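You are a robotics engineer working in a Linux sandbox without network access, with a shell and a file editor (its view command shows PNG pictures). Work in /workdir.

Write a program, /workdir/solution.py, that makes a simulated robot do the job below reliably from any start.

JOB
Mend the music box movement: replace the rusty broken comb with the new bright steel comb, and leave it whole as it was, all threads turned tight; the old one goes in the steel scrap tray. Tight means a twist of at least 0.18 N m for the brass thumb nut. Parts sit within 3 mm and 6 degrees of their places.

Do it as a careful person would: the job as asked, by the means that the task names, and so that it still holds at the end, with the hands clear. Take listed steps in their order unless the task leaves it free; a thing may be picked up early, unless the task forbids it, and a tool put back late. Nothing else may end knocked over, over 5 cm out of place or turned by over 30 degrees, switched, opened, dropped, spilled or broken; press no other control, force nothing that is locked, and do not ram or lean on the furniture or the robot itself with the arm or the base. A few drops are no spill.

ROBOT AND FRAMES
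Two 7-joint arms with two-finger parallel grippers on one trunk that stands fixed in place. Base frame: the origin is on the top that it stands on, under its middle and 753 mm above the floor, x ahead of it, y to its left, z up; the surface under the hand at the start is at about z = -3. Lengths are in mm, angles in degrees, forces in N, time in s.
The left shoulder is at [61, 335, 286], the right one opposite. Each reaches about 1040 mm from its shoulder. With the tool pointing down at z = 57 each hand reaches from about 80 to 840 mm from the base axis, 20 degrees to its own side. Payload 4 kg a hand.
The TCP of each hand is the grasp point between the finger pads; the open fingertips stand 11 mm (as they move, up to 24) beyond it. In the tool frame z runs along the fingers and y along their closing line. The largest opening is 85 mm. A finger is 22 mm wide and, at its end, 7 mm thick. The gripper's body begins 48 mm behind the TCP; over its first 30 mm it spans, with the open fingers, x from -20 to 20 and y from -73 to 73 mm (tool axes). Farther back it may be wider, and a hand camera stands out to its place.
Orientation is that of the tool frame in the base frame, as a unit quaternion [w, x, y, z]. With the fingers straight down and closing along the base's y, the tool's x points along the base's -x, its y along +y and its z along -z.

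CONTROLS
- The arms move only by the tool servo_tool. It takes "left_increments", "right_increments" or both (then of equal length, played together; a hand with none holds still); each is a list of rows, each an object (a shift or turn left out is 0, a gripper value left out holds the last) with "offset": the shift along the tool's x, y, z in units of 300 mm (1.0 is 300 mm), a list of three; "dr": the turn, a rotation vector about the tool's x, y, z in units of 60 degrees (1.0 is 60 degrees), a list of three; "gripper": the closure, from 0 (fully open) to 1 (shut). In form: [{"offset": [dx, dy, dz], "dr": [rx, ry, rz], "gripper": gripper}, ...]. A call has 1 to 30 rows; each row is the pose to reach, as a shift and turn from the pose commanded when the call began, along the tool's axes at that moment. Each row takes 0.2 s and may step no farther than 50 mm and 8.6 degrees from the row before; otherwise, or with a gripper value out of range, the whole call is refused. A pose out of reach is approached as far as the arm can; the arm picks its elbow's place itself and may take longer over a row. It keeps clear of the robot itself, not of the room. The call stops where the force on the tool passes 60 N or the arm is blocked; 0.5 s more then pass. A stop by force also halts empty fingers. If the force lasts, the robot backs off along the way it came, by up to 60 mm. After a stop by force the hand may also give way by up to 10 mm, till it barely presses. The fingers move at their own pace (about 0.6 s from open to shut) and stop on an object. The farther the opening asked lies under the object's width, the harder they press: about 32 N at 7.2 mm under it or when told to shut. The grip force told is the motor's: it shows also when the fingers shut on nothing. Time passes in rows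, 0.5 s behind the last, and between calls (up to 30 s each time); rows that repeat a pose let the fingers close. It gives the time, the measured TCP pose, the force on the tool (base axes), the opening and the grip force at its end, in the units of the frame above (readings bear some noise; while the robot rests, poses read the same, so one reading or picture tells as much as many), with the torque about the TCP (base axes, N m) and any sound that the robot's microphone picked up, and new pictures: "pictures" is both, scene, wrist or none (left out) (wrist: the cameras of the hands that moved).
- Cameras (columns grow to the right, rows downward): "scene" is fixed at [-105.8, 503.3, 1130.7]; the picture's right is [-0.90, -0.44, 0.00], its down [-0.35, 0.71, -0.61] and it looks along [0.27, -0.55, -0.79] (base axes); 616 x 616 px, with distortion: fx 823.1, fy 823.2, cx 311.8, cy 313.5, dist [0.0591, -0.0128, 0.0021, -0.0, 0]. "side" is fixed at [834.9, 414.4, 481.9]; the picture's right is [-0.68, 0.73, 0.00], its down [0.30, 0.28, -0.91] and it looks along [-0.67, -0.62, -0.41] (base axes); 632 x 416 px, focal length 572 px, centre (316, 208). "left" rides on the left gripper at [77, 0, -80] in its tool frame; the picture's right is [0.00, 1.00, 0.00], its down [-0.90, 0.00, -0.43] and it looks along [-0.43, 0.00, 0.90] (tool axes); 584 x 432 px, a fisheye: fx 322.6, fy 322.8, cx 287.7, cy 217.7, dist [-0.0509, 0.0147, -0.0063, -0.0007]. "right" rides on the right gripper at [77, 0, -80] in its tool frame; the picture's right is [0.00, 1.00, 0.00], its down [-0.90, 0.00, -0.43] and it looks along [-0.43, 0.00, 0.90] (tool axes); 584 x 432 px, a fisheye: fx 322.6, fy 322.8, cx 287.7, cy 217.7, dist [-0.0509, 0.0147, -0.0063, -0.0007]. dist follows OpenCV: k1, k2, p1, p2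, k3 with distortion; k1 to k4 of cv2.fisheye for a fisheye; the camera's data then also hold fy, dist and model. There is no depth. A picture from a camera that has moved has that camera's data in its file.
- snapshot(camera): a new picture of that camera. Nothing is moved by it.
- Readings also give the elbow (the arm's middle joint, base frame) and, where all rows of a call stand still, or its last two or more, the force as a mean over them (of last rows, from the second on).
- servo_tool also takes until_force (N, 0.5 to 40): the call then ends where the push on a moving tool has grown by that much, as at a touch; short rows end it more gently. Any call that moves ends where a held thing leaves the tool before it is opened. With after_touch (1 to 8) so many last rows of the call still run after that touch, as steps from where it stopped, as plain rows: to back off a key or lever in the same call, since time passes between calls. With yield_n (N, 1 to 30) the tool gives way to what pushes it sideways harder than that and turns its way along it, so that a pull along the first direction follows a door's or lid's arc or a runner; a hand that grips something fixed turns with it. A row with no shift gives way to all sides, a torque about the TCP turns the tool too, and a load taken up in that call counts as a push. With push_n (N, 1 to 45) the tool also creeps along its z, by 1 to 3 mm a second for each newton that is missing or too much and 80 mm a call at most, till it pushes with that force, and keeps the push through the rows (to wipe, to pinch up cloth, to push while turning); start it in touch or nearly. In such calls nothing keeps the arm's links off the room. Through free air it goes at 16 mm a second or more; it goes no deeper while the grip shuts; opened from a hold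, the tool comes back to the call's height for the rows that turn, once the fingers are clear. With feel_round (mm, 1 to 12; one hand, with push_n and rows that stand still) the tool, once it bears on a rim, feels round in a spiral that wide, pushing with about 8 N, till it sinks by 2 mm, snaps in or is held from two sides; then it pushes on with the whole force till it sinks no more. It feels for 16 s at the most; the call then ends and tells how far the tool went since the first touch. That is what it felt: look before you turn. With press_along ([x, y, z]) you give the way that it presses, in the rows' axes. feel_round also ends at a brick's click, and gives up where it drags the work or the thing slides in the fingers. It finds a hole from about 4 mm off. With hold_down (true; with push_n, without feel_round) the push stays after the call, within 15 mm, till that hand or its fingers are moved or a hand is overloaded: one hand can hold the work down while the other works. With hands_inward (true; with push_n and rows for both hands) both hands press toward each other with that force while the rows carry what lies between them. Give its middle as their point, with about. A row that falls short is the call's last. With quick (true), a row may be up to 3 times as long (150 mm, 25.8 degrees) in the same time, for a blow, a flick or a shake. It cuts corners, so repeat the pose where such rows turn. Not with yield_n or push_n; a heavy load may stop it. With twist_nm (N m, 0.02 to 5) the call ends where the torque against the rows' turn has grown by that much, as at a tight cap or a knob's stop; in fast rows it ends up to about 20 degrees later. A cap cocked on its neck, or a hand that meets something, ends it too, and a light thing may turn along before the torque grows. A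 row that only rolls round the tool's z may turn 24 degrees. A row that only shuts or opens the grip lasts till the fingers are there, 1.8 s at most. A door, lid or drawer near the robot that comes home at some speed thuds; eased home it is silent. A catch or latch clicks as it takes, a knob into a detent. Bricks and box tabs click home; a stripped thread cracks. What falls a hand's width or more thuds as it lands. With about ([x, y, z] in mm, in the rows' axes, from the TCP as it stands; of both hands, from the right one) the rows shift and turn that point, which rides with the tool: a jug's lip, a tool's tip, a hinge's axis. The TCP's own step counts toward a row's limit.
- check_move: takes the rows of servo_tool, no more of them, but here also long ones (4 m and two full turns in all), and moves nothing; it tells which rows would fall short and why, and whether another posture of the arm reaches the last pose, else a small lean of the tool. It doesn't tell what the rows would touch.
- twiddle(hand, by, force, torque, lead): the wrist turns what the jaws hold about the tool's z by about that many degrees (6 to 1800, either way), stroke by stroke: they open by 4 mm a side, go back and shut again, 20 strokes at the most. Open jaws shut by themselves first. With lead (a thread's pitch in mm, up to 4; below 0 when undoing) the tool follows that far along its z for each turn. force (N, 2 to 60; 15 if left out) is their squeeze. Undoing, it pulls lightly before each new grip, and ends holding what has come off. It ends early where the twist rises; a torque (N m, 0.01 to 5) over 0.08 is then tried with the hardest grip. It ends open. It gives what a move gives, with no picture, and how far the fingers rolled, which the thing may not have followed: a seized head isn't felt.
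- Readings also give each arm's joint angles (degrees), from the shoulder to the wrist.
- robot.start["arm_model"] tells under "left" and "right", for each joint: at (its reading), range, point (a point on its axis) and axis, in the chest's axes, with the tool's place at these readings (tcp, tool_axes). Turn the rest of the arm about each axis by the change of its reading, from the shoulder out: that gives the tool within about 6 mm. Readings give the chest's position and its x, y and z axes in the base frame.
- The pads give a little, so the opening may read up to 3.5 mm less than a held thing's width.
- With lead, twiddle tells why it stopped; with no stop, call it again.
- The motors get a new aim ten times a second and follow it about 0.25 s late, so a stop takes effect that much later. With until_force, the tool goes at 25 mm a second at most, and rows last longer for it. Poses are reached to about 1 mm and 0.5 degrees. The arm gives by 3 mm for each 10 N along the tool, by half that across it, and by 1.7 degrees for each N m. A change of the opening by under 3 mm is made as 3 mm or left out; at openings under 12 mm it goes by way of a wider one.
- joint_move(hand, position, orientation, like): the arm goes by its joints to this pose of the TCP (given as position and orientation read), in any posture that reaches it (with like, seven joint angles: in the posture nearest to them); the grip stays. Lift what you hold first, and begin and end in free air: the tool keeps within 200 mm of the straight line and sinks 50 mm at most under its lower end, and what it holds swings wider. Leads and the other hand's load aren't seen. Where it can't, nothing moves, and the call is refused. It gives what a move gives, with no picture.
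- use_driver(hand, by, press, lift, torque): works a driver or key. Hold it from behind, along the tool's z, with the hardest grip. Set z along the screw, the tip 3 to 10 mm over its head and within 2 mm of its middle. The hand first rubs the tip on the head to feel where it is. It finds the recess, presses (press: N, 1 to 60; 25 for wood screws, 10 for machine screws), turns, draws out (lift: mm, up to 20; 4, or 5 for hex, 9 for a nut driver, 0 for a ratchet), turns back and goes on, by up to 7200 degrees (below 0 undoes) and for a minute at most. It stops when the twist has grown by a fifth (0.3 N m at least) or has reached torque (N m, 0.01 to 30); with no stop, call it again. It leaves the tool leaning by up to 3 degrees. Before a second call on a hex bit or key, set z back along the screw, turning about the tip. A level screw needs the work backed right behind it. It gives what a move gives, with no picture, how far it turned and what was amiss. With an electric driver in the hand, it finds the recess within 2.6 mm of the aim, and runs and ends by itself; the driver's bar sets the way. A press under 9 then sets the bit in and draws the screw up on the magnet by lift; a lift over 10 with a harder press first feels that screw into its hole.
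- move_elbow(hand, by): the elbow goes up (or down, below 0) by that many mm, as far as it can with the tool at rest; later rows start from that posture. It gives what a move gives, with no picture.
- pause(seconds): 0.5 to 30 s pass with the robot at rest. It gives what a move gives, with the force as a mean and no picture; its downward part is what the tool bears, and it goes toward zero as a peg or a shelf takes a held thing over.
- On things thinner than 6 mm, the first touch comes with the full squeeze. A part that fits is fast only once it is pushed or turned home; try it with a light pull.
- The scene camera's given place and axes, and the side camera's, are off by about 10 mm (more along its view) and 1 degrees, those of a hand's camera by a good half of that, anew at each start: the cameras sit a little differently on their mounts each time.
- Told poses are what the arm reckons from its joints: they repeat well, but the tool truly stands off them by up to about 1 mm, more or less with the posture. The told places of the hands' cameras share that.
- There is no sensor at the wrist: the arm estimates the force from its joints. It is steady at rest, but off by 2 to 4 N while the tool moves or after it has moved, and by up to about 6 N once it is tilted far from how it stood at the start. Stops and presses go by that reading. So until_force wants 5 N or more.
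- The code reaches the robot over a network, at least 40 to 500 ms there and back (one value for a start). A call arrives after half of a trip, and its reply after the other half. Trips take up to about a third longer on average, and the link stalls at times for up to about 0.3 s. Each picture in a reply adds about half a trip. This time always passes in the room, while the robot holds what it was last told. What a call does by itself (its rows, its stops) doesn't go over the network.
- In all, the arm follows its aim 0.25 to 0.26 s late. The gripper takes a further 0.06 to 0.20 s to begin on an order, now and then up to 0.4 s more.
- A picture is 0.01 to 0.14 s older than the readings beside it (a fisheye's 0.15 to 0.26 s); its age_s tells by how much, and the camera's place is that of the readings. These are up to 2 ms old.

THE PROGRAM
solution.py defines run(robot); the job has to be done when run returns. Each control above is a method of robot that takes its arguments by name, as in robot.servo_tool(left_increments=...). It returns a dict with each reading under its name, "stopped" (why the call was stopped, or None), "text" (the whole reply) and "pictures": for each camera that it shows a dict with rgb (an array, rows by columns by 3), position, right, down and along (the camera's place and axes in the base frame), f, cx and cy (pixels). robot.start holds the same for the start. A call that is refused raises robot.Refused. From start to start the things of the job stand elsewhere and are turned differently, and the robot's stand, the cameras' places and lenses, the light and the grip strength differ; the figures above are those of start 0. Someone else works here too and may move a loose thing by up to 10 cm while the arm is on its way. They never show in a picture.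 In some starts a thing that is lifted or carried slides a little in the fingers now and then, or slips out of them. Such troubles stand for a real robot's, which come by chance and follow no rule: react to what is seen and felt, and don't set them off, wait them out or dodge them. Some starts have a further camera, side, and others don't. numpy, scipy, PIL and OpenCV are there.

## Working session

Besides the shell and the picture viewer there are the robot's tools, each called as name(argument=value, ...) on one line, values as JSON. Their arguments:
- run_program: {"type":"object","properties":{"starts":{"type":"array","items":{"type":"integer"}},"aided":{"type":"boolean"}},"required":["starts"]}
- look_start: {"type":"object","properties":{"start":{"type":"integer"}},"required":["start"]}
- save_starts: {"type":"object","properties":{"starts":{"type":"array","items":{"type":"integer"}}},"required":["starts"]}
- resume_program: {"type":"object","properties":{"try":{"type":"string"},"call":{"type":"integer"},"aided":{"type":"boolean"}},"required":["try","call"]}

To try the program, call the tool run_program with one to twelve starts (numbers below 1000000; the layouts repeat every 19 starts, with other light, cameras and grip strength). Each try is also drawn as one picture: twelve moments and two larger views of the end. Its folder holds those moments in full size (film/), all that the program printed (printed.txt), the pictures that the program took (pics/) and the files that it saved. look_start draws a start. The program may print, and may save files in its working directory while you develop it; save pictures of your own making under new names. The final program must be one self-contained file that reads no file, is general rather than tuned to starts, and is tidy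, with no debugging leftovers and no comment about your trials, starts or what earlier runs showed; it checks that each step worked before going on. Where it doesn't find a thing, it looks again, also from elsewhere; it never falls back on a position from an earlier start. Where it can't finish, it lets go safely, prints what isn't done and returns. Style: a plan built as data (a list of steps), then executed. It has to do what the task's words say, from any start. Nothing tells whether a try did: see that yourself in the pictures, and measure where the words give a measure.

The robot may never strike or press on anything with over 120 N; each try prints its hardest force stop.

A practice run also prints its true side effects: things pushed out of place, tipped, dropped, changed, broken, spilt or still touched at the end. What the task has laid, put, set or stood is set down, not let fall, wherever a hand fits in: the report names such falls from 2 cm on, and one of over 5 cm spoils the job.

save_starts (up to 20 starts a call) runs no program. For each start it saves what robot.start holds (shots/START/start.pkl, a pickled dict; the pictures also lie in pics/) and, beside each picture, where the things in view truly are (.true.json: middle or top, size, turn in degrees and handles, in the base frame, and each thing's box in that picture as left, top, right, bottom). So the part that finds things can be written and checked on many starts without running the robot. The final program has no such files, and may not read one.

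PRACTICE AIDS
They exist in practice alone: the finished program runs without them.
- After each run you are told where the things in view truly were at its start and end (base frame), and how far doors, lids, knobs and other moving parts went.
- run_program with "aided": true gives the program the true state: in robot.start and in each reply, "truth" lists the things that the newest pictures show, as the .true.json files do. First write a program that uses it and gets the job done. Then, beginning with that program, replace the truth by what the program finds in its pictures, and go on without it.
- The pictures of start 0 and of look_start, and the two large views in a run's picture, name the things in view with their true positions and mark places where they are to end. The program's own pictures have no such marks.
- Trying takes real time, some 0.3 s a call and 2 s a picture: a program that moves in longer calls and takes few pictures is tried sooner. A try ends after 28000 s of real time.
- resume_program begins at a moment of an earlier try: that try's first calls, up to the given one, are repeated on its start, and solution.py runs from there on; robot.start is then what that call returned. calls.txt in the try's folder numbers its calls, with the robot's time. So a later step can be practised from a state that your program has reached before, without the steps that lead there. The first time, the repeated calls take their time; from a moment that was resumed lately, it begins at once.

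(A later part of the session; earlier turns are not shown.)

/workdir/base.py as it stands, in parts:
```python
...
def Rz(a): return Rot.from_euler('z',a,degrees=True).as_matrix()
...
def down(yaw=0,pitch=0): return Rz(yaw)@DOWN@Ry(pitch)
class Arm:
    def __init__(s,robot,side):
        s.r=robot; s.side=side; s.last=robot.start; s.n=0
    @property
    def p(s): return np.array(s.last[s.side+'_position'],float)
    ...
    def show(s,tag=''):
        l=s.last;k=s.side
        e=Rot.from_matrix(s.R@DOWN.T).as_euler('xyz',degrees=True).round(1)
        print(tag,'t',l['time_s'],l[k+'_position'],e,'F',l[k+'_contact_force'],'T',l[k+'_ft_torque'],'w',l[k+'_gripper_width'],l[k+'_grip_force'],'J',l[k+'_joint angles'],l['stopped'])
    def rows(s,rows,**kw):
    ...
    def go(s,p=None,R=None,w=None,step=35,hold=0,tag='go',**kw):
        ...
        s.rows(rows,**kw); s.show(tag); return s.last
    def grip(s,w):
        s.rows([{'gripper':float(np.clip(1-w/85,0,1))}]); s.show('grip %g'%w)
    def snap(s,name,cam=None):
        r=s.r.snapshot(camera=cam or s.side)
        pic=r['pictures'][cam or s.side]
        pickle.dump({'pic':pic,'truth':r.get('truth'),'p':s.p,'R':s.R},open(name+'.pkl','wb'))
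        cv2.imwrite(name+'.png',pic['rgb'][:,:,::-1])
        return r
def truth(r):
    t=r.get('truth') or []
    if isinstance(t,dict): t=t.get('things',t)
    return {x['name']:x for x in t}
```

View /workdir/v/m.png

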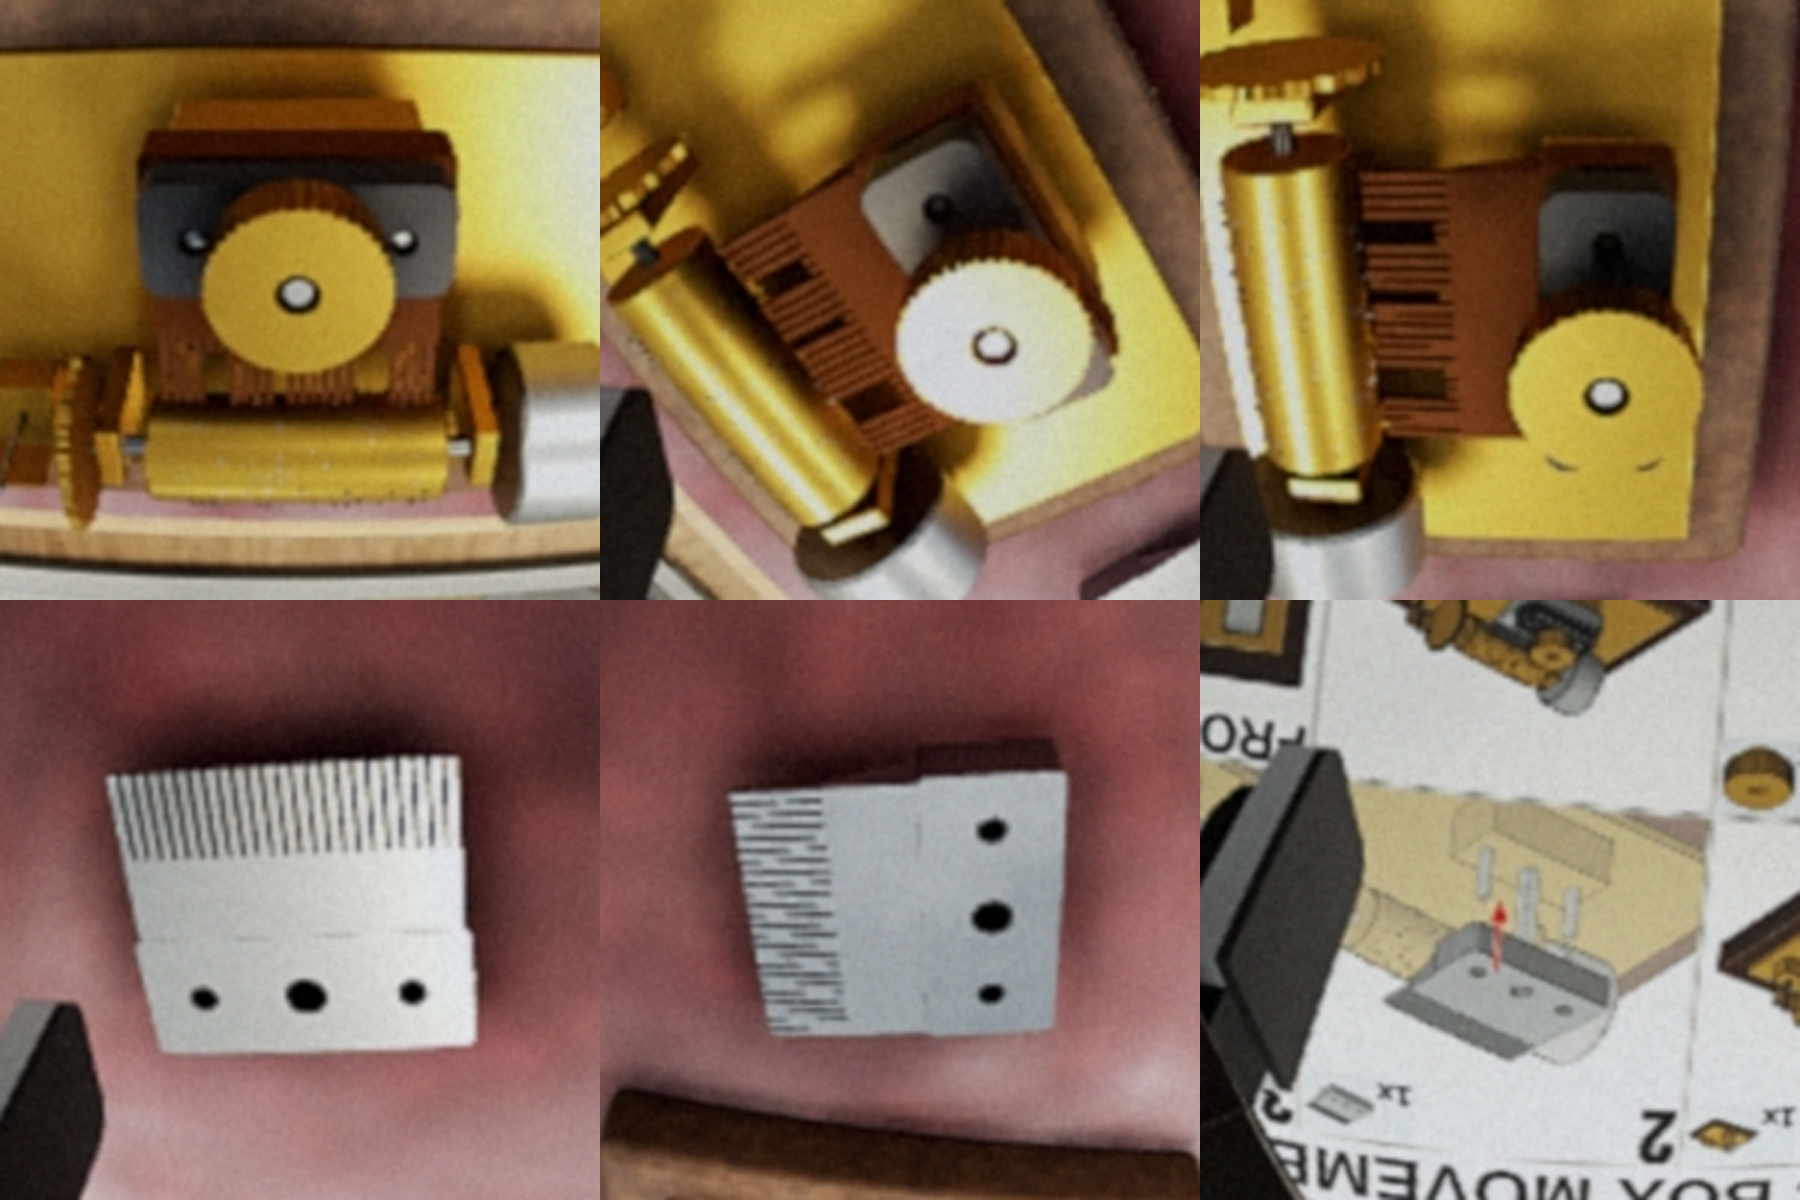

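```bash
cd /workdir && cat >> base.py <<'E'
np.set_printoptions(suppress=True,precision=2,linewidth=200)
def extra(r):
    return ' | '.join(l for l in r['text'].split('\n') if not l.startswith(('time_s','left_','right_','chest','left joints','right joints')))
def tshow(r,tag=''):
    for n,t in truth(r).items():
        if any(k in n for k in ('comb','clamp','thumb')) or n=='music box movement': print('   T',tag,n,t.get('centre'),t['yaw'],t.get('tilt'),t.get('foot_top_z'))
E
cat base.py > solution.py; cat >> solution.py <<'E'
def run(robot):
    T=truth(robot.start)
    L=Arm(robot,'left')
    nut=np.array(T['brass thumb nut']['centre']); yaw=T['music box movement']['yaw']+90
    zb=T['music box movement']['foot_top_z'][0]
    F=lambda x,y,z: np.array([nut[0],nut[1],zb])+Rz(yaw)@[x,y,z]
    R=down(yaw)
    L.go([330,120,max(300,L.p[2])])
    L.go(F(40,220,50),R)
    for w in (85,62,52,27,0):
        L.grip(w)
        L.go(F(40,220,30),R)
        L.go(F(40,220,5),R,step=1,until_force=6,tag='touch'); print(extra(L.last))
        L.last=robot.pause(seconds=0.5); L.show('pause')
        L.go(F(40,220,35),R)
    L.go(F(40,220,130),R,w=45)
    for i in range(5): L.go(F(0,0,125),R,tag='fine')
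    for i in range(3): L.go(F(0,0,87),R,tag='fine')
    tshow(L.snap('n0'))
    for k in range(6):
        L.last=robot.twiddle(hand='left',by=-360,force=30,lead=-0.8); L.show('tw'); print(extra(L.last)); print([k for k in L.last])
        tshow(L.snap('n%d'%(k+1)))
        if L.last['left_grip_force']>3: break
E
```

```text
(no output)
```

run_program(starts=[0], aided=true)

```text
start 0: the program ran to its end; ended at 284 s after 49 calls; force stops 0; side effects: none; picture: runs/003_start0/film.png
truly, at the start (base frame, mm): music box movement middle [262.0, -36.0, 42.0], turned -100.0 degrees; bright steel comb middle [273.0, 111.0, 10.0], turned 93.0 degrees; black clamp bar middle [233.0, -30.0, 60.0], turned -100.0 degrees; brass thumb nut middle [233.0, -30.0, 72.0], turned -100.0 degrees; rusty broken comb middle [246.0, -33.0, 50.0], turned -100.0 degrees; steel scrap tray top [209.0, -219.0, 9.0], turned -100.0 degrees; blue model chapel middle [607.0, -377.0, 79.0], turned 80.0 degrees; yellow model bakery middle [626.0, -265.0, 67.0], turned 80.0 degrees; music box movement leaflet middle [468.0, -122.0, 130.0], turned -100.0 degrees; red model lodge middle [683.0, 54.0, 69.0], turned 80.0 degrees; green model mill middle [703.0, 165.0, 72.0], turned 80.0 degrees; red project board middle [262.0, -36.0, 1.0], turned -100.0 degrees; white plug middle [695.0, -439.0, 12.0], turned 80.0 degrees; white plug middle [716.0, -324.0, 12.0], turned 80.0 degrees; black light hub middle [655.0, -106.0, 31.0], turned 80.0 degrees; white plug middle [726.0, -266.0, 12.0], turned 80.0 degrees
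truly, at the end (base frame, mm): music box movement middle [263.0, -35.0, 42.0], turned -100.0 degrees; bright steel comb middle [272.0, 111.0, 10.0], turned 94.0 degrees; black clamp bar middle [233.0, -30.0, 60.0], turned -100.0 degrees; brass thumb nut middle [233.0, -30.0, 78.0], turned -102.0 degrees; rusty broken comb middle [247.0, -32.0, 50.0], turned -100.0 degrees; steel scrap tray top [209.0, -219.0, 9.0], turned -100.0 degrees; red project board middle [262.0, -36.0, 1.0], turned -100.0 degrees; steel scrap tray middle [209.0, -219.0, 14.0], turned -100.0 degrees; music box movement leaflet middle [468.0, -122.0, 130.0], turned -100.0 degrees; blue model chapel middle [607.0, -377.0, 79.0], turned 80.0 degrees; yellow model bakery middle [626.0, -265.0, 67.0], turned 80.0 degrees; white plug middle [695.0, -439.0, 12.0], turned 80.0 degrees; white plug middle [716.0, -324.0, 12.0], turned 80.0 degrees; white plug middle [726.0, -266.0, 12.0], turned 80.0 degrees; black light hub middle [655.0, -106.0, 31.0], turned 80.0 degrees; white lead middle [805.0, -399.0, 8.0]
e', 'right_mean force', 'right_ft_torque', 'right_gripper_width', 'right_grip_force', 'right_joint angles', 'right_elbow', 'chest position', 'chest axes', 'fingers rolled', 'strokes', 'truth', 'pictures']
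   T  music box movement [263.0, -35.0, 42.0] -100.0 0 [5.0, 79.0]
   T  bright steel comb [272.0, 111.0, 10.0] 94.0 0 [5.0, 16.0]
   T  black clamp bar [233.0, -30.0, 60.0] -100.0 0 [56.0, 65.0]
   T  brass thumb nut [233.0, -30.0, 76.0] -101.0 0 [69.0, 84.0]
   T  rusty broken comb [247.0, -32.0, 50.0] -100.0 0 [45.0, 56.0]
tw t 243.1 [233.3, -30.1, 94.5] [ -1.1   0.7 169.3] F [0.0, -1.9, 0.5] T [0.09, -0.07, 0.02] w 40.8 0.0 J [68.2, 29.6, 4.3, 112.3, -1.5, 38.6, -52.5] None
fingers rolled: -360.0 | strokes: 4
['stopped', 'text', 'time_s', 'left_position', 'left_orientation', 'left_contact_force', 'left_mean force', 'left_ft_torque', 'left_gripper_width', 'left_grip_force', 'left_joint angles', 'left_elbow', 'right_position', 'right_orientation', 'right_contact_force', 'right_mean force', 'right_ft_torque', 'right_gripper_width', 'right_grip_force', 'right_joint angles', 'right_elbow', 'chest position', 'chest axes', 'fingers rolled', 'strokes', 'truth', 'pictures']
   T  music box movement [263.0, -35.0, 42.0] -100.0 0 [5.0, 79.0]
   T  bright steel comb [272.0, 111.0, 10.0] 94.0 0 [5.0, 16.0]
   T  black clamp bar [233.0, -30.0, 60.0] -100.0 0 [56.0, 65.0]
   T  brass thumb nut [233.0, -30.0, 77.0] -101.0 0 [70.0, 85.0]
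   T  rusty broken comb [247.0, -32.0, 50.0] -100.0 0 [45.0, 56.0]
tw t 283.4 [232.6, -30.2, 96.0] [ -1.6   0.7 169.3] F [0.1, 0.1, -0.3] T [0.0, -0.13, 0.06] w 40.8 0.1 J [68.2, 29.6, 4.0, 111.9, -0.9, 39.4, -53.2] None
fingers rolled: -360.0 | strokes: 4
['stopped', 'text', 'time_s', 'left_position', 'left_orientation', 'left_contact_force', 'left_mean force', 'left_ft_torque', 'left_gripper_width', 'left_grip_force', 'left_joint angles', 'left_elbow', 'right_position', 'right_orientation', 'right_contact_force', 'right_mean force', 'right_ft_torque', 'right_gripper_width', 'right_grip_force', 'right_joint angles', 'right_elbow', 'chest position', 'chest axes', 'fingers rolled', 'strokes', 'truth', 'pictures']
   T  music box movement [263.0, -35.0, 42.0] -100.0 0 [5.0, 79.0]
   T  bright steel comb [272.0, 111.0, 10.0] 94.0 0 [5.0, 16.0]
   T  black clamp bar [233.0, -30.0, 60.0] -100.0 0 [56.0, 65.0]
   T  brass thumb nut [233.0, -30.0, 78.0] -102.0 0 [71.0, 86.0]
   T  rusty broken comb [247.0, -32.0, 50.0] -100.0 0 [45.0, 56.0]
```

```bash
cd /workdir; grep -v -e "^\['stopped" -e "T  bright" -e "T  black" -e "T  rusty" runs/003_start0/printed.txt | cut -c1-210
```

```text
go t 1.4 [329.7, 120.4, 300.2] [ 0.  -0.3  0. ] F [0.7, -0.8, 0.1] T [-0.16, 0.02, -0.08] w 85.2 0.0 J [4.1, 8.1, -38.3, 101.0, 5.5, 72.4, 136.2] None
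go t 3.8 [309.4, 179.3, 54.8] [-0.2  0.6 -9.8] F [-1.9, -0.9, 0.4] T [0.0, -0.19, -0.05] w 85.2 0.0 J [11.8, 29.6, -24.6, 133.1, 30.7, 23.0, 127.4] None
grip 85 t 4.6 [309.8, 179.3, 55.1] [-0.2  0.6 -9.8] F [-1.9, -0.6, 0.5] T [-0.03, -0.19, -0.06] w 85.2 0.0 J [11.9, 29.6, -24.6, 133.1, 30.7, 23.1, 127.4] None
go t 5.5 [309.6, 180.0, 34.7] [  0.   -0.3 -10.3] F [-1.5, -0.6, 0.4] T [-0.02, -0.25, 0.05] w 85.2 0.1 J [16.9, 32.1, -18.6, 134.9, 35.7, 17.2, 123.1] None
touch t 8.8 [310.2, 179.4, 26.1] [ -0.2  -0.2 -10.2] F [0.6, -1.1, 2.0] T [0.01, 0.04, -0.01] w 85.5 0.8 J [18.1, 33.5, -16.7, 135.1, 37.1, 15.1, 122.0] stopped in row 13 (left hand): the force on the tool chan
stopped in row 13 (left hand): the force on the tool changed by as much as was asked; the commanded pose now lies on the row's line, as far along as the tool got
pause t 9.9 [310.2, 179.5, 26.2] [ -0.1  -0.2 -10.2] F [0.5, -0.9, 1.8] T [0.0, 0.06, -0.02] w 85.5 0.3 J [18.2, 33.5, -16.6, 135.1, 37.1, 15.1, 121.9] None
go t 10.7 [310.5, 179.9, 39.6] [ 0.2  0.  -9.8] F [0.3, -1.4, -1.5] T [-0.1, 0.05, 0.05] w 85.2 0.1 J [15.5, 31.6, -20.4, 134.2, 34.7, 19.1, 123.4] None
grip 62 t 11.7 [310.6, 179.8, 39.6] [ 0.2  0.  -9.8] F [0.1, -1.4, -1.7] T [-0.07, 0.03, 0.04] w 62.4 0.1 J [15.5, 31.6, -20.4, 134.2, 34.7, 19.1, 123.4] None
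go t 12.5 [310.8, 179.7, 34.7] [ -0.2   0.4 -10.3] F [-0.3, -0.5, 0.7] T [-0.18, -0.15, -0.03] w 62.4 0.0 J [15.1, 32.6, -20.3, 134.1, 35.3, 18.5, 123.9] None
touch t 16.2 [310.7, 180.4, 23.2] [  0.1  -0.1 -10.2] F [0.0, -0.9, 1.4] T [-0.18, -0.01, 0.16] w 62.4 0.3 J [18.5, 34.1, -16.3, 134.9, 37.8, 15.1, 121.3] stopped in row 15 (left hand): the force on the tool ch
stopped in row 15 (left hand): the force on the tool changed by as much as was asked; the commanded pose now lies on the row's line, as far along as the tool got
pause t 17.3 [310.9, 180.3, 23.2] [  0.1  -0.1 -10.3] F [-0.2, -0.8, 1.1] T [-0.21, -0.01, 0.15] w 62.4 0.4 J [18.5, 34.1, -16.4, 134.9, 37.8, 15.2, 121.3] None
go t 18.1 [309.9, 179.6, 39.8] [ 0.1 -0.1 -9.9] F [0.4, -1.7, -1.1] T [0.25, -0.07, 0.01] w 62.4 0.0 J [15.4, 31.5, -20.7, 134.3, 35.2, 19.0, 122.9] None
grip 52 t 19.1 [310.0, 179.5, 39.8] [ 0.1 -0.1 -9.9] F [0.4, -1.7, -1.2] T [0.24, 0.01, 0.0] w 52.4 0.1 J [15.3, 31.6, -20.8, 134.3, 35.1, 19.2, 123.0] None
go t 20.0 [310.7, 179.7, 34.1] [ 0.1  0.  -9.8] F [0.2, -1.2, 0.3] T [-0.04, 0.3, 0.09] w 52.4 0.1 J [16.1, 32.5, -19.6, 134.4, 36.1, 18.0, 122.3] None
touch t 23.3 [311.6, 179.4, 25.6] [-0.1  0.3 -9.9] F [0.2, 0.6, 1.6] T [-0.23, 0.08, -0.01] w 52.4 0.1 J [16.8, 34.0, -18.2, 134.4, 37.3, 16.4, 121.6] stopped in row 13 (left hand): the force on the tool change
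stopped in row 13 (left hand): the force on the tool changed by as much as was asked; the commanded pose now lies on the row's line, as far along as the tool got
pause t 24.4 [311.6, 179.4, 25.6] [-0.1  0.3 -9.9] F [-0.1, 0.6, 1.6] T [-0.25, 0.07, 0.0] w 52.4 0.6 J [16.8, 34.1, -18.2, 134.4, 37.2, 16.4, 121.6] None
go t 25.2 [310.4, 179.7, 40.1] [-0.2 -0.4 -9.8] F [-0.4, 0.6, -0.9] T [-0.1, 0.02, 0.1] w 52.4 0.0 J [15.0, 31.5, -20.8, 134.7, 35.9, 18.4, 122.5] None
grip 27 t 26.4 [310.1, 180.0, 39.6] [-0.2 -0.4 -9.8] F [-0.1, 0.0, -0.9] T [-0.13, 0.02, 0.08] w 27.2 0.2 J [15.0, 31.5, -20.7, 134.7, 35.9, 18.3, 122.5] None
go t 27.3 [310.3, 179.7, 35.3] [  0.2  -0.1 -10.3] F [-0.3, 0.3, 0.1] T [-0.09, -0.07, 0.06] w 27.2 0.1 J [15.9, 32.3, -20.0, 134.5, 36.6, 18.2, 122.2] None
touch t 29.9 [310.5, 179.8, 28.6] [  0.2  -0.1 -10.3] F [-0.7, -0.1, 1.4] T [-0.11, -0.14, 0.06] w 27.2 0.0 J [17.1, 33.4, -18.3, 134.7, 37.8, 16.6, 121.1] stopped in row 10 (left hand): the force on the tool c
stopped in row 10 (left hand): the force on the tool changed by as much as was asked; the commanded pose now lies on the row's line, as far along as the tool got
pause t 31.0 [310.7, 179.7, 28.6] [  0.2  -0.1 -10.3] F [-0.5, -0.2, 0.8] T [-0.13, -0.14, 0.06] w 27.2 0.2 J [17.2, 33.3, -18.3, 134.7, 37.8, 16.6, 121.1] None
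go t 31.8 [310.6, 179.7, 40.5] [-0.1  0.2 -9.9] F [-0.9, -1.5, -1.4] T [0.16, -0.14, -0.17] w 27.2 0.2 J [13.7, 31.8, -22.2, 134.0, 35.4, 19.7, 123.1] None
grip 0 t 33.0 [310.9, 179.9, 40.1] [-0.1  0.3 -9.8] F [-1.3, -1.2, -1.2] T [0.13, -0.22, -0.14] w 0.0 23.3 J [13.7, 31.9, -22.2, 133.9, 35.4, 19.8, 123.2] None
go t 33.8 [309.7, 179.2, 34.4] [-0.1  0.3 -9.8] F [0.1, -1.7, 0.4] T [-0.03, 0.01, -0.07] w 0.0 22.9 J [14.9, 32.7, -20.8, 134.3, 36.4, 18.4, 122.1] None
touch t 36.3 [310.7, 179.6, 28.7] [ 0.2 -0.1 -9.8] F [0.6, -2.0, 2.1] T [0.14, 0.15, 0.08] w 0.0 23.5 J [17.0, 33.4, -18.4, 134.7, 38.0, 16.7, 120.4] stopped in row 9 (left hand): the force on the tool changed 
stopped in row 9 (left hand): the force on the tool changed by as much as was asked; the commanded pose now lies on the row's line, as far along as the tool got
pause t 37.5 [310.8, 179.7, 28.7] [ 0.2 -0.1 -9.8] F [0.6, -1.8, 1.6] T [0.14, 0.15, 0.09] w 0.0 23.7 J [17.1, 33.3, -18.4, 134.7, 38.0, 16.7, 120.4] None
go t 38.3 [310.4, 179.6, 39.7] [ -0.2  -0.4 -10.3] F [-0.4, -2.4, -0.3] T [0.14, -0.2, -0.17] w 0.0 23.2 J [14.5, 31.6, -21.3, 134.7, 36.8, 18.5, 122.2] None
go t 39.5 [310.4, 179.6, 136.1] [ -0.1   0.1 -10.3] F [-0.1, -2.1, -0.4] T [0.17, 0.03, -0.12] w 45.6 0.0 J [-3.2, 18.8, -41.7, 127.4, 19.3, 40.0, 138.4] None
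fine t 41.5 [234.6, -31.3, 128.4] [ 0.1  0.4 -9.8] F [-0.6, -1.4, 0.0] T [0.04, -0.11, -0.01] w 45.6 0.0 J [38.5, 31.1, -36.2, 109.1, 24.1, 47.7, 102.5] None
fine t 42.3 [233.7, -29.0, 131.0] [-0.2 -0.5 -9.9] F [-0.5, -2.7, -1.1] T [0.15, -0.23, -0.07] w 45.6 0.0 J [38.5, 30.1, -36.2, 110.1, 24.3, 47.0, 102.0] None
fine t 43.2 [232.3, -30.4, 129.5] [  0.2   0.5 -10.3] F [-0.4, -2.6, 0.3] T [0.16, -0.09, 0.0] w 45.6 0.1 J [38.3, 31.1, -36.5, 109.1, 23.9, 48.0, 102.9] None
fine t 44.0 [233.2, -29.7, 130.5] [-0.2 -0.  -9.8] F [-0.6, -2.4, 0.0] T [0.15, -0.21, 0.03] w 45.6 0.1 J [38.2, 30.4, -36.4, 109.8, 24.0, 47.3, 102.3] None
fine t 44.8 [233.5, -30.3, 129.3] [ 0.2 -0.4 -9.8] F [-1.3, -2.5, 0.2] T [0.11, -0.15, 0.1] w 45.6 0.0 J [39.0, 30.6, -35.9, 109.7, 24.5, 47.4, 101.6] None
fine t 45.8 [232.1, -29.8, 92.2] [  0.1   0.2 -10.2] F [0.7, -0.6, 0.6] T [0.03, 0.03, -0.05] w 45.6 0.0 J [40.7, 34.6, -33.6, 111.8, 27.8, 42.0, 99.4] None
fine t 46.6 [233.5, -29.9, 92.5] [  0.1   0.2 -10.2] F [-0.7, -0.8, 0.0] T [0.04, -0.19, -0.02] w 45.6 0.0 J [40.5, 34.6, -33.6, 111.7, 27.8, 42.0, 99.5] None
fine t 47.5 [233.5, -30.0, 91.5] [-0.3 -0.1 -9.6] F [-0.3, -0.7, 0.7] T [0.11, 0.15, -0.04] w 45.6 0.1 J [40.7, 34.4, -33.3, 112.3, 28.1, 41.0, 98.8] None
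   T  music box movement [262.0, -36.0, 42.0] -100.0 0 [5.0, 79.0]
   T  brass thumb nut [233.0, -30.0, 72.0] -100.0 0 [65.0, 80.0]
tw t 82.6 [231.5, -30.1, 92.1] [ -0.1   0.3 169.2] F [-0.2, -1.9, 0.1] T [0.11, -0.17, -0.06] w 40.8 0.2 J [72.5, 29.7, 11.0, 113.4, -8.5, 37.6, -45.4] None
fingers rolled: -360.0 | strokes: 4
   T  music box movement [262.0, -36.0, 42.0] -100.0 0 [5.0, 79.0]
   T  brass thumb nut [233.0, -30.0, 73.0] -100.0 0 [66.0, 81.0]
tw t 122.6 [233.1, -30.1, 92.8] [ -0.3   0.5 168.7] F [0.8, -0.5, 0.4] T [-0.18, -0.07, 0.08] w 40.8 0.1 J [70.4, 29.6, 8.0, 113.1, -5.4, 37.6, -47.8] None
fingers rolled: -360.0 | strokes: 4
   T  music box movement [262.0, -35.0, 42.0] -100.0 0 [5.0, 79.0]
   T  brass thumb nut [233.0, -30.0, 74.0] -101.0 0 [67.0, 82.0]
tw t 162.4 [233.5, -30.4, 93.3] [ -0.5   0.4 168.7] F [0.7, -0.7, 0.6] T [-0.12, 0.35, -0.07] w 40.8 0.1 J [68.9, 29.6, 6.0, 112.7, -3.8, 38.0, -49.5] None
fingers rolled: -360.0 | strokes: 4
   T  music box movement [262.0, -35.0, 42.0] -100.0 0 [5.0, 79.0]
   T  brass thumb nut [233.0, -30.0, 75.0] -101.0 0 [68.0, 83.0]
tw t 202.5 [233.2, -30.1, 93.9] [ -0.8   0.4 169.1] F [-0.2, -1.4, 0.6] T [-0.03, -0.07, -0.02] w 40.8 0.1 J [68.3, 29.6, 4.8, 112.5, -2.5, 38.4, -51.1] None
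fingers rolled: -360.0 | strokes: 4
   T  music box movement [263.0, -35.0, 42.0] -100.0 0 [5.0, 79.0]
   T  brass thumb nut [233.0, -30.0, 76.0] -101.0 0 [69.0, 84.0]
tw t 243.1 [233.3, -30.1, 94.5] [ -1.1   0.7 169.3] F [0.0, -1.9, 0.5] T [0.09, -0.07, 0.02] w 40.8 0.0 J [68.2, 29.6, 4.3, 112.3, -1.5, 38.6, -52.5] None
fingers rolled: -360.0 | strokes: 4
   T  music box movement [263.0, -35.0, 42.0] -100.0 0 [5.0, 79.0]
   T  brass thumb nut [233.0, -30.0, 77.0] -101.0 0 [70.0, 85.0]
tw t 283.4 [232.6, -30.2, 96.0] [ -1.6   0.7 169.3] F [0.1, 0.1, -0.3] T [0.0, -0.13, 0.06] w 40.8 0.1 J [68.2, 29.6, 4.0, 111.9, -0.9, 39.4, -53.2] None
fingers rolled: -360.0 | strokes: 4
   T  music box movement [263.0, -35.0, 42.0] -100.0 0 [5.0, 79.0]
   T  brass thumb nut [233.0, -30.0, 78.0] -102.0 0 [71.0, 86.0]
```

```bash
cd /workdir && tail -5 runs/003_start0/calls.txt | cut -c1-200; cat base.py > solution.py; cat >> solution.py <<'E'
def run(robot):
    L=Arm(robot,'left')
    for k in range(12):
        L.last=robot.twiddle(hand='left',by=-360,force=15,lead=-1.0); L.show('tw'); print(extra(L.last))
        tshow(L.snap('n%d'%(k+1)))
        if L.last['left_grip_force']>3: break
    L.go(L.p+[0,0,25],step=5)
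    tshow(L.snap('up'))
    L.go(L.p,down(-10))
    tshow(L.snap('up2'))
E
```

```text
45 202.6 s snapshot
46 243.1 s twiddle
47 243.2 s snapshot
48 283.4 s twiddle
49 283.5 s snapshot
```

resume_program(try="003_start0", call=49, aided=true)

```text
start 0: the program ran to its end; ended at 400 s after 10 calls; force stops 0; side effects: mus nut is still touched; picture: runs/004_start0/film.png
truly, at the start (base frame, mm): music box movement middle [262.0, -36.0, 42.0], turned -100.0 degrees; bright steel comb middle [273.0, 111.0, 10.0], turned 93.0 degrees; black clamp bar middle [233.0, -30.0, 60.0], turned -100.0 degrees; brass thumb nut middle [233.0, -30.0, 72.0], turned -100.0 degrees; rusty broken comb middle [246.0, -33.0, 50.0], turned -100.0 degrees; steel scrap tray top [209.0, -219.0, 9.0], turned -100.0 degrees; blue model chapel middle [607.0, -377.0, 79.0], turned 80.0 degrees; yellow model bakery middle [626.0, -265.0, 67.0], turned 80.0 degrees; music box movement leaflet middle [468.0, -122.0, 130.0], turned -100.0 degrees; red model lodge middle [683.0, 54.0, 69.0], turned 80.0 degrees; green model mill middle [703.0, 165.0, 72.0], turned 80.0 degrees; red project board middle [262.0, -36.0, 1.0], turned -100.0 degrees; white plug middle [695.0, -439.0, 12.0], turned 80.0 degrees; white plug middle [716.0, -324.0, 12.0], turned 80.0 degrees; black light hub middle [655.0, -106.0, 31.0], turned 80.0 degrees; white plug middle [726.0, -266.0, 12.0], turned 80.0 degrees
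truly, at the end (base frame, mm): music box movement middle [258.0, -55.0, 42.0], turned -131.0 degrees; bright steel comb middle [270.0, 122.0, 10.0], turned 82.0 degrees; black clamp bar middle [235.0, -35.0, 60.0], turned -131.0 degrees; brass thumb nut middle [233.0, -38.0, 109.0], turned -176.0 degrees; rusty broken comb middle [245.0, -44.0, 50.0], turned -131.0 degrees; steel scrap tray top [209.0, -220.0, 9.0], turned -100.0 degrees; red project board middle [262.0, -36.0, 1.0], turned -100.0 degrees; steel scrap tray middle [209.0, -220.0, 14.0], turned -100.0 degrees; music box movement leaflet middle [468.0, -122.0, 130.0], turned -100.0 degrees; blue model chapel middle [607.0, -377.0, 79.0], turned 80.0 degrees; yellow model bakery middle [626.0, -265.0, 67.0], turned 80.0 degrees; white plug middle [695.0, -439.0, 12.0], turned 80.0 degrees; white plug middle [716.0, -324.0, 12.0], turned 80.0 degrees; white plug middle [726.0, -266.0, 12.0], turned 80.0 degrees; black light hub middle [655.0, -106.0, 31.0], turned 80.0 degrees; white lead middle [805.0, -399.0, 8.0]
right steel comb [271.0, 118.0, 10.0] 88.0 0 [5.0, 16.0]
   T  black clamp bar [234.0, -29.0, 60.0] -61.0 0 [56.0, 65.0]
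   T  brass thumb nut [234.0, -29.0, 78.0] 86.0 0 [71.0, 86.0]
   T  rusty broken comb [246.0, -22.0, 50.0] -61.0 0 [45.0, 56.0]
tw t 364.2 [231.1, -32.4, 95.9] [  -1.3    0.1 -173.3] F [-0.7, -0.6, -0.9] T [-0.06, -0.14, -0.04] w 38.0 0.1 J [72.0, 29.9, 9.8, 111.6, -6.8, 40.1, -64.8] it turns too hard, or the strokes slip, at about 0.42 N m
fingers rolled: -133.0 | strokes: 6 | stopped: it turns too hard, or the strokes slip, at about 0.42 N m
   T  music box movement [195.0, -41.0, 42.0] 105.0 0 [5.0, 79.0]
   T  bright steel comb [270.0, 121.0, 10.0] 82.0 0 [5.0, 16.0]
   T  black clamp bar [224.0, -32.0, 60.0] 105.0 0 [56.0, 65.0]
   T  brass thumb nut [224.0, -33.0, 78.0] -107.0 0 [71.0, 86.0]
   T  rusty broken comb [211.0, -36.0, 50.0] 105.0 0 [45.0, 56.0]
tw t 396.1 [239.5, -40.5, 101.6] [  1.    0.6 -43.6] F [0.0, -1.0, -1.1] T [0.14, -0.21, 0.02] w 25.2 31.5 J [99.4, 38.6, 52.5, 110.3, -38.0, 51.5, -163.8] it has come off its thread and is still held
fingers rolled: -311.0 | strokes: 4 | stopped: it has come off its thread and is still held
   T  music box movement [258.0, -55.0, 42.0] -131.0 0 [5.0, 79.0]
   T  bright steel comb [270.0, 122.0, 10.0] 82.0 0 [5.0, 16.0]
   T  black clamp bar [235.0, -35.0, 60.0] -131.0 0 [56.0, 65.0]
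   T  brass thumb nut [234.0, -35.0, 84.0] 161.0 2 [76.0, 92.0]
   T  rusty broken comb [245.0, -44.0, 50.0] -131.0 0 [45.0, 56.0]
go t 397.9 [239.6, -40.1, 126.6] [  1.    0.6 -43.6] F [0.1, -0.6, -2.0] T [0.02, 0.02, 0.05] w 25.2 31.6 J [101.0, 36.2, 54.8, 108.8, -35.0, 54.8, -166.1] None
   T  music box movement [258.0, -55.0, 42.0] -131.0 0 [5.0, 79.0]
   T  bright steel comb [270.0, 122.0, 10.0] 82.0 0 [5.0, 16.0]
   T  black clamp bar [235.0, -35.0, 60.0] -131.0 0 [56.0, 65.0]
   T  brass thumb nut [234.0, -35.0, 109.0] 161.0 2 [101.0, 117.0]
   T  rusty broken comb [245.0, -44.0, 50.0] -131.0 0 [45.0, 56.0]
go t 399.5 [239.3, -40.4, 127.0] [  0.5   0.2 -20.1] F [-0.2, -1.8, -0.1] T [0.03, -0.1, -0.08] w 25.2 31.8 J [109.3, 46.2, 74.1, 109.6, -49.3, 65.4, -175.5] None
   T  music box movement [258.0, -55.0, 42.0] -131.0 0 [5.0, 79.0]
   T  bright steel comb [270.0, 122.0, 10.0] 82.0 0 [5.0, 16.0]
   T  black clamp bar [235.0, -35.0, 60.0] -131.0 0 [56.0, 65.0]
   T  brass thumb nut [233.0, -38.0, 109.0] -176.0 1 [102.0, 117.0]
   T  rusty broken comb [245.0, -44.0, 50.0] -131.0 0 [45.0, 56.0]
```

```bash
cd /workdir; ls runs; grep -v -e "^\['stopped" -e "T  bright" -e "T  black" -e "T  rusty" runs/004*/printed.txt | cut -c1-250
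```

```text
002_start0
003_start0
004_start0
tw t 321.1 [231.5, -30.1, 96.3] [  -1.     1.  -160.7] F [0.8, -1.1, -1.0] T [-0.16, 0.1, 0.07] w 40.0 0.0 J [76.7, 30.0, 16.0, 112.3, -10.6, 40.0, -73.7] it turns too hard, or the strokes slip, at about 0.42 N m
fingers rolled: -162.0 | strokes: 5 | stopped: it turns too hard, or the strokes slip, at about 0.42 N m
   T  music box movement [260.0, -14.0, 42.0] -61.0 0 [5.0, 79.0]
   T  brass thumb nut [234.0, -29.0, 78.0] 86.0 0 [71.0, 86.0]
tw t 364.2 [231.1, -32.4, 95.9] [  -1.3    0.1 -173.3] F [-0.7, -0.6, -0.9] T [-0.06, -0.14, -0.04] w 38.0 0.1 J [72.0, 29.9, 9.8, 111.6, -6.8, 40.1, -64.8] it turns too hard, or the strokes slip, at about 0.42 N m
fingers rolled: -133.0 | strokes: 6 | stopped: it turns too hard, or the strokes slip, at about 0.42 N m
   T  music box movement [195.0, -41.0, 42.0] 105.0 0 [5.0, 79.0]
   T  brass thumb nut [224.0, -33.0, 78.0] -107.0 0 [71.0, 86.0]
tw t 396.1 [239.5, -40.5, 101.6] [  1.    0.6 -43.6] F [0.0, -1.0, -1.1] T [0.14, -0.21, 0.02] w 25.2 31.5 J [99.4, 38.6, 52.5, 110.3, -38.0, 51.5, -163.8] it has come off its thread and is still held
fingers rolled: -311.0 | strokes: 4 | stopped: it has come off its thread and is still held
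   T  music box movement [258.0, -55.0, 42.0] -131.0 0 [5.0, 79.0]
   T  brass thumb nut [234.0, -35.0, 84.0] 161.0 2 [76.0, 92.0]
go t 397.9 [239.6, -40.1, 126.6] [  1.    0.6 -43.6] F [0.1, -0.6, -2.0] T [0.02, 0.02, 0.05] w 25.2 31.6 J [101.0, 36.2, 54.8, 108.8, -35.0, 54.8, -166.1] None
   T  music box movement [258.0, -55.0, 42.0] -131.0 0 [5.0, 79.0]
   T  brass thumb nut [234.0, -35.0, 109.0] 161.0 2 [101.0, 117.0]
go t 399.5 [239.3, -40.4, 127.0] [  0.5   0.2 -20.1] F [-0.2, -1.8, -0.1] T [0.03, -0.1, -0.08] w 25.2 31.8 J [109.3, 46.2, 74.1, 109.6, -49.3, 65.4, -175.5] None
   T  music box movement [258.0, -55.0, 42.0] -131.0 0 [5.0, 79.0]
   T  brass thumb nut [233.0, -38.0, 109.0] -176.0 1 [102.0, 117.0]
```

```bash
cd /workdir && python3 - <<'E'
s=open('base.py').read()
a=s.index('    def go(');b=s.index('    def grip(')
s=s[:a]+'''    def sync(s): s.cp=s.p; s.cR=s.R
    def go(s,p=None,R=None,w=None,step=35,hold=0,tag='go',roll=None,astep=8,**kw):
        p=s.cp if p is None else np.array(p,float); R=s.cR if R is None else R
        d=s.cR.T@(p-s.cp); rv=Rot.from_matrix(s.cR.T@R).as_rotvec(degrees=True)
        if roll is not None: rv=np.array([0,0,roll],float); R=s.cR@Rz(roll)
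        n=int(max(1,np.ceil(np.linalg.norm(d)/step),np.ceil(np.linalg.norm(rv)/astep)))
        rows=[]
        for i in list(range(1,n+1))+[n]*hold:
            r={'offset':(d*i/n/300).tolist(),'dr':(rv*i/n/60).tolist()}
            if w is not None: r['gripper']=float(np.clip(1-w/85,0,1))
            rows.append(r)
        s.rows(rows,**kw)
        if s.last['stopped'] or any(k in kw for k in ('push_n','yield_n')): s.sync()
        else: s.cp,s.cR=p,R
        s.show(tag+' e'+str((s.p-s.cp).round(1))); return s.last
'''+s[b:]
s=s.replace("s.last=robot.start; s.n=0","s.last=robot.start; s.n=0; s.sync()")
s=s.replace("'J',l[k+'_joint angles']","'J',np.round(l[k+'_joint angles']).astype(int)")
s+='''
def ts(r):
    print('      ',' '.join('%s%s/%g/%s'%(n.split()[0],[int(v) for v in t['centre']],t['yaw'],t.get('tilt')) for n,t in truth(r).items() if any(k in n for k in ('comb','clamp','thumb')) or n=='music box movement'))
'''
open('base.py','w').write(s)
E
cat base.py > solution.py; cat >> solution.py <<'E'
def run(robot):
    L=Arm(robot,'left')
    L.go([233,-29.8,96],down(169))
    L.go(roll=190,astep=23)
    L.grip(24); ts(L.last)
    for k in range(9):
        L.go(L.cp+[0,0,0.07],roll=-25,astep=5,twist_nm=0.15,hold=2,tag='turn'); ts(L.last)
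        z=L.cp.copy()
        L.go(z+[0,0,3],step=1,until_force=5,tag='pull'); ts(L.last); print(extra(L.last))
        if not L.last['stopped']: break
        L.go(z,tag='back')
    ts(L.snap('up2'))
E
```

```text
(no output)
```

resume_program(try="003_start0", call=49, aided=true)

```text
start 0: the program ran to its end; ended at 292 s after 6 calls; force stops 0; side effects: mus nut is still touched; picture: runs/005_start0/film.png
truly, at the start (base frame, mm): music box movement middle [262.0, -36.0, 42.0], turned -100.0 degrees; bright steel comb middle [273.0, 111.0, 10.0], turned 93.0 degrees; black clamp bar middle [233.0, -30.0, 60.0], turned -100.0 degrees; brass thumb nut middle [233.0, -30.0, 72.0], turned -100.0 degrees; rusty broken comb middle [246.0, -33.0, 50.0], turned -100.0 degrees; steel scrap tray top [209.0, -219.0, 9.0], turned -100.0 degrees; blue model chapel middle [607.0, -377.0, 79.0], turned 80.0 degrees; yellow model bakery middle [626.0, -265.0, 67.0], turned 80.0 degrees; music box movement leaflet middle [468.0, -122.0, 130.0], turned -100.0 degrees; red model lodge middle [683.0, 54.0, 69.0], turned 80.0 degrees; green model mill middle [703.0, 165.0, 72.0], turned 80.0 degrees; red project board middle [262.0, -36.0, 1.0], turned -100.0 degrees; white plug middle [695.0, -439.0, 12.0], turned 80.0 degrees; white plug middle [716.0, -324.0, 12.0], turned 80.0 degrees; black light hub middle [655.0, -106.0, 31.0], turned 80.0 degrees; white plug middle [726.0, -266.0, 12.0], turned 80.0 degrees
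truly, at the end (base frame, mm): music box movement middle [263.0, -35.0, 42.0], turned -100.0 degrees; bright steel comb middle [272.0, 111.0, 10.0], turned 94.0 degrees; black clamp bar middle [233.0, -30.0, 60.0], turned -100.0 degrees; brass thumb nut middle [233.0, -29.0, 80.0], turned -77.0 degrees; rusty broken comb middle [247.0, -32.0, 50.0], turned -100.0 degrees; steel scrap tray top [209.0, -219.0, 9.0], turned -100.0 degrees; red project board middle [262.0, -36.0, 1.0], turned -100.0 degrees; steel scrap tray middle [209.0, -219.0, 14.0], turned -100.0 degrees; music box movement leaflet middle [468.0, -122.0, 130.0], turned -100.0 degrees; blue model chapel middle [607.0, -377.0, 79.0], turned 80.0 degrees; yellow model bakery middle [626.0, -265.0, 67.0], turned 80.0 degrees; white plug middle [695.0, -439.0, 12.0], turned 80.0 degrees; white plug middle [716.0, -324.0, 12.0], turned 80.0 degrees; white plug middle [726.0, -266.0, 12.0], turned 80.0 degrees; black light hub middle [655.0, -106.0, 31.0], turned 80.0 degrees; white lead middle [805.0, -399.0, 8.0]
go e[ 0.1  0.3 -0.1] t 284.4 [233.1, -29.5, 95.9] [ -0.    0.1 168.7] F [0.0, -0.2, 0.2] T [0.18, 0.04, -0.02] w 40.8 0.0 J [ 66  29   3 113  -2  38 -51] None
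go e[ 0.6 -0.7  0.8] t 287.6 [233.6, -30.5, 96.8] [ -0.3  -0.1 -21.2] F [-0.5, -1.0, -0.2] T [-0.01, -0.12, 0.06] w 40.8 0.1 J [ 22  50 -68 111  56  60  85] None
grip 24 t 288.9 [232.8, -29.5, 96.3] [ -0.2   0.1 -21.1] F [-0.8, -0.8, 0.5] T [-0.02, -0.17, -0.09] w 26.4 17.6 J [ 22  50 -68 111  56  60  85] None
       music[263, -35, 42]/-100/0 bright[272, 111, 10]/94/0 black[233, -30, 60]/-100/0 brass[233, -30, 78]/-102/0 rusty[247, -32, 50]/-100/0
turn e[ 0.1 -0.1  0.3] t 290.9 [233.1, -29.9, 96.4] [0.1 0.3 3.7] F [0.9, -0.7, 0.1] T [-0.16, 0.2, 0.13] w 26.4 18.4 J [ 25  47 -62 111  51  56  64] None
       music[263, -35, 42]/-100/0 bright[272, 111, 10]/94/0 black[233, -30, 60]/-100/0 brass[233, -30, 78]/-77/0 rusty[247, -32, 50]/-100/0
pull e[ 0.1  0.3 -0.4] t 292.1 [233.1, -29.5, 98.7] [0.1 0.2 3.7] F [1.3, -1.1, -1.1] T [0.1, 0.09, -0.12] w 26.4 17.7 J [ 25  46 -63 111  51  56  64] None
       music[263, -35, 42]/-100/0 bright[272, 111, 10]/94/0 black[233, -30, 60]/-100/0 brass[233, -29, 81]/-77/0 rusty[247, -32, 50]/-100/0

       music[263, -35, 42]/-100/0 bright[272, 111, 10]/94/0 black[233, -30, 60]/-100/0 brass[233, -29, 81]/-77/0 rusty[247, -32, 50]/-100/0
```

```bash
cd /workdir; cat runs/005*/printed.txt | cut -c1-250
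```

```text
go e[ 0.1  0.3 -0.1] t 284.4 [233.1, -29.5, 95.9] [ -0.    0.1 168.7] F [0.0, -0.2, 0.2] T [0.18, 0.04, -0.02] w 40.8 0.0 J [ 66  29   3 113  -2  38 -51] None
go e[ 0.6 -0.7  0.8] t 287.6 [233.6, -30.5, 96.8] [ -0.3  -0.1 -21.2] F [-0.5, -1.0, -0.2] T [-0.01, -0.12, 0.06] w 40.8 0.1 J [ 22  50 -68 111  56  60  85] None
grip 24 t 288.9 [232.8, -29.5, 96.3] [ -0.2   0.1 -21.1] F [-0.8, -0.8, 0.5] T [-0.02, -0.17, -0.09] w 26.4 17.6 J [ 22  50 -68 111  56  60  85] None
       music[263, -35, 42]/-100/0 bright[272, 111, 10]/94/0 black[233, -30, 60]/-100/0 brass[233, -30, 78]/-102/0 rusty[247, -32, 50]/-100/0
turn e[ 0.1 -0.1  0.3] t 290.9 [233.1, -29.9, 96.4] [0.1 0.3 3.7] F [0.9, -0.7, 0.1] T [-0.16, 0.2, 0.13] w 26.4 18.4 J [ 25  47 -62 111  51  56  64] None
       music[263, -35, 42]/-100/0 bright[272, 111, 10]/94/0 black[233, -30, 60]/-100/0 brass[233, -30, 78]/-77/0 rusty[247, -32, 50]/-100/0
pull e[ 0.1  0.3 -0.4] t 292.1 [233.1, -29.5, 98.7] [0.1 0.2 3.7] F [1.3, -1.1, -1.1] T [0.1, 0.09, -0.12] w 26.4 17.7 J [ 25  46 -63 111  51  56  64] None
       music[263, -35, 42]/-100/0 bright[272, 111, 10]/94/0 black[233, -30, 60]/-100/0 brass[233, -29, 81]/-77/0 rusty[247, -32, 50]/-100/0

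       music[263, -35, 42]/-100/0 bright[272, 111, 10]/94/0 black[233, -30, 60]/-100/0 brass[233, -29, 81]/-77/0 rusty[247, -32, 50]/-100/0
```

```bash
cd /workdir && cat base.py > solution.py; cat >> solution.py <<'E'
def run(robot):
    L=Arm(robot,'left')
    P=np.array([233,-29.8,96])
    L.go(P,down(169))
    L.go(roll=190,astep=23)
    L.grip(24); ts(L.last)
    for k in range(4):
        L.go(L.cp,roll=-55,astep=12,twist_nm=0.15,hold=2,tag='turn'); ts(L.last)
    L.go(L.cp+[0,0,15],step=3,until_force=6,tag='pull'); ts(L.last); print(extra(L.last))
    L.go(P+[0,0,-5],step=2,until_force=6,tag='down'); ts(L.last); print(extra(L.last))
    z=L.cp[2]
    for k in range(14):
        for j in range(2 if k>0 else 4):
            a=110 if k>0 else 55
            z-=a/360
            L.go([P[0],P[1],z],roll=a,astep=14,twist_nm=0.15,hold=2,tag='on'); ts(L.last)
            if L.last['stopped']: break
        if L.last['stopped']: break
        L.grip(36)
        L.go(roll=-220,astep=23,tag='back'); ts(L.last)
        L.grip(24)
    print(L.last['text'])
    L.grip(36); L.go([P[0],P[1],z],down(90)); L.grip(0); ts(L.last)
    for k in range(8):
        L.go(roll=3,astep=1,hold=3,tag='tight'); ts(L.last)
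    L.grip(40)
    ts(L.snap('up2'))
E
```

```text
(no output)
```

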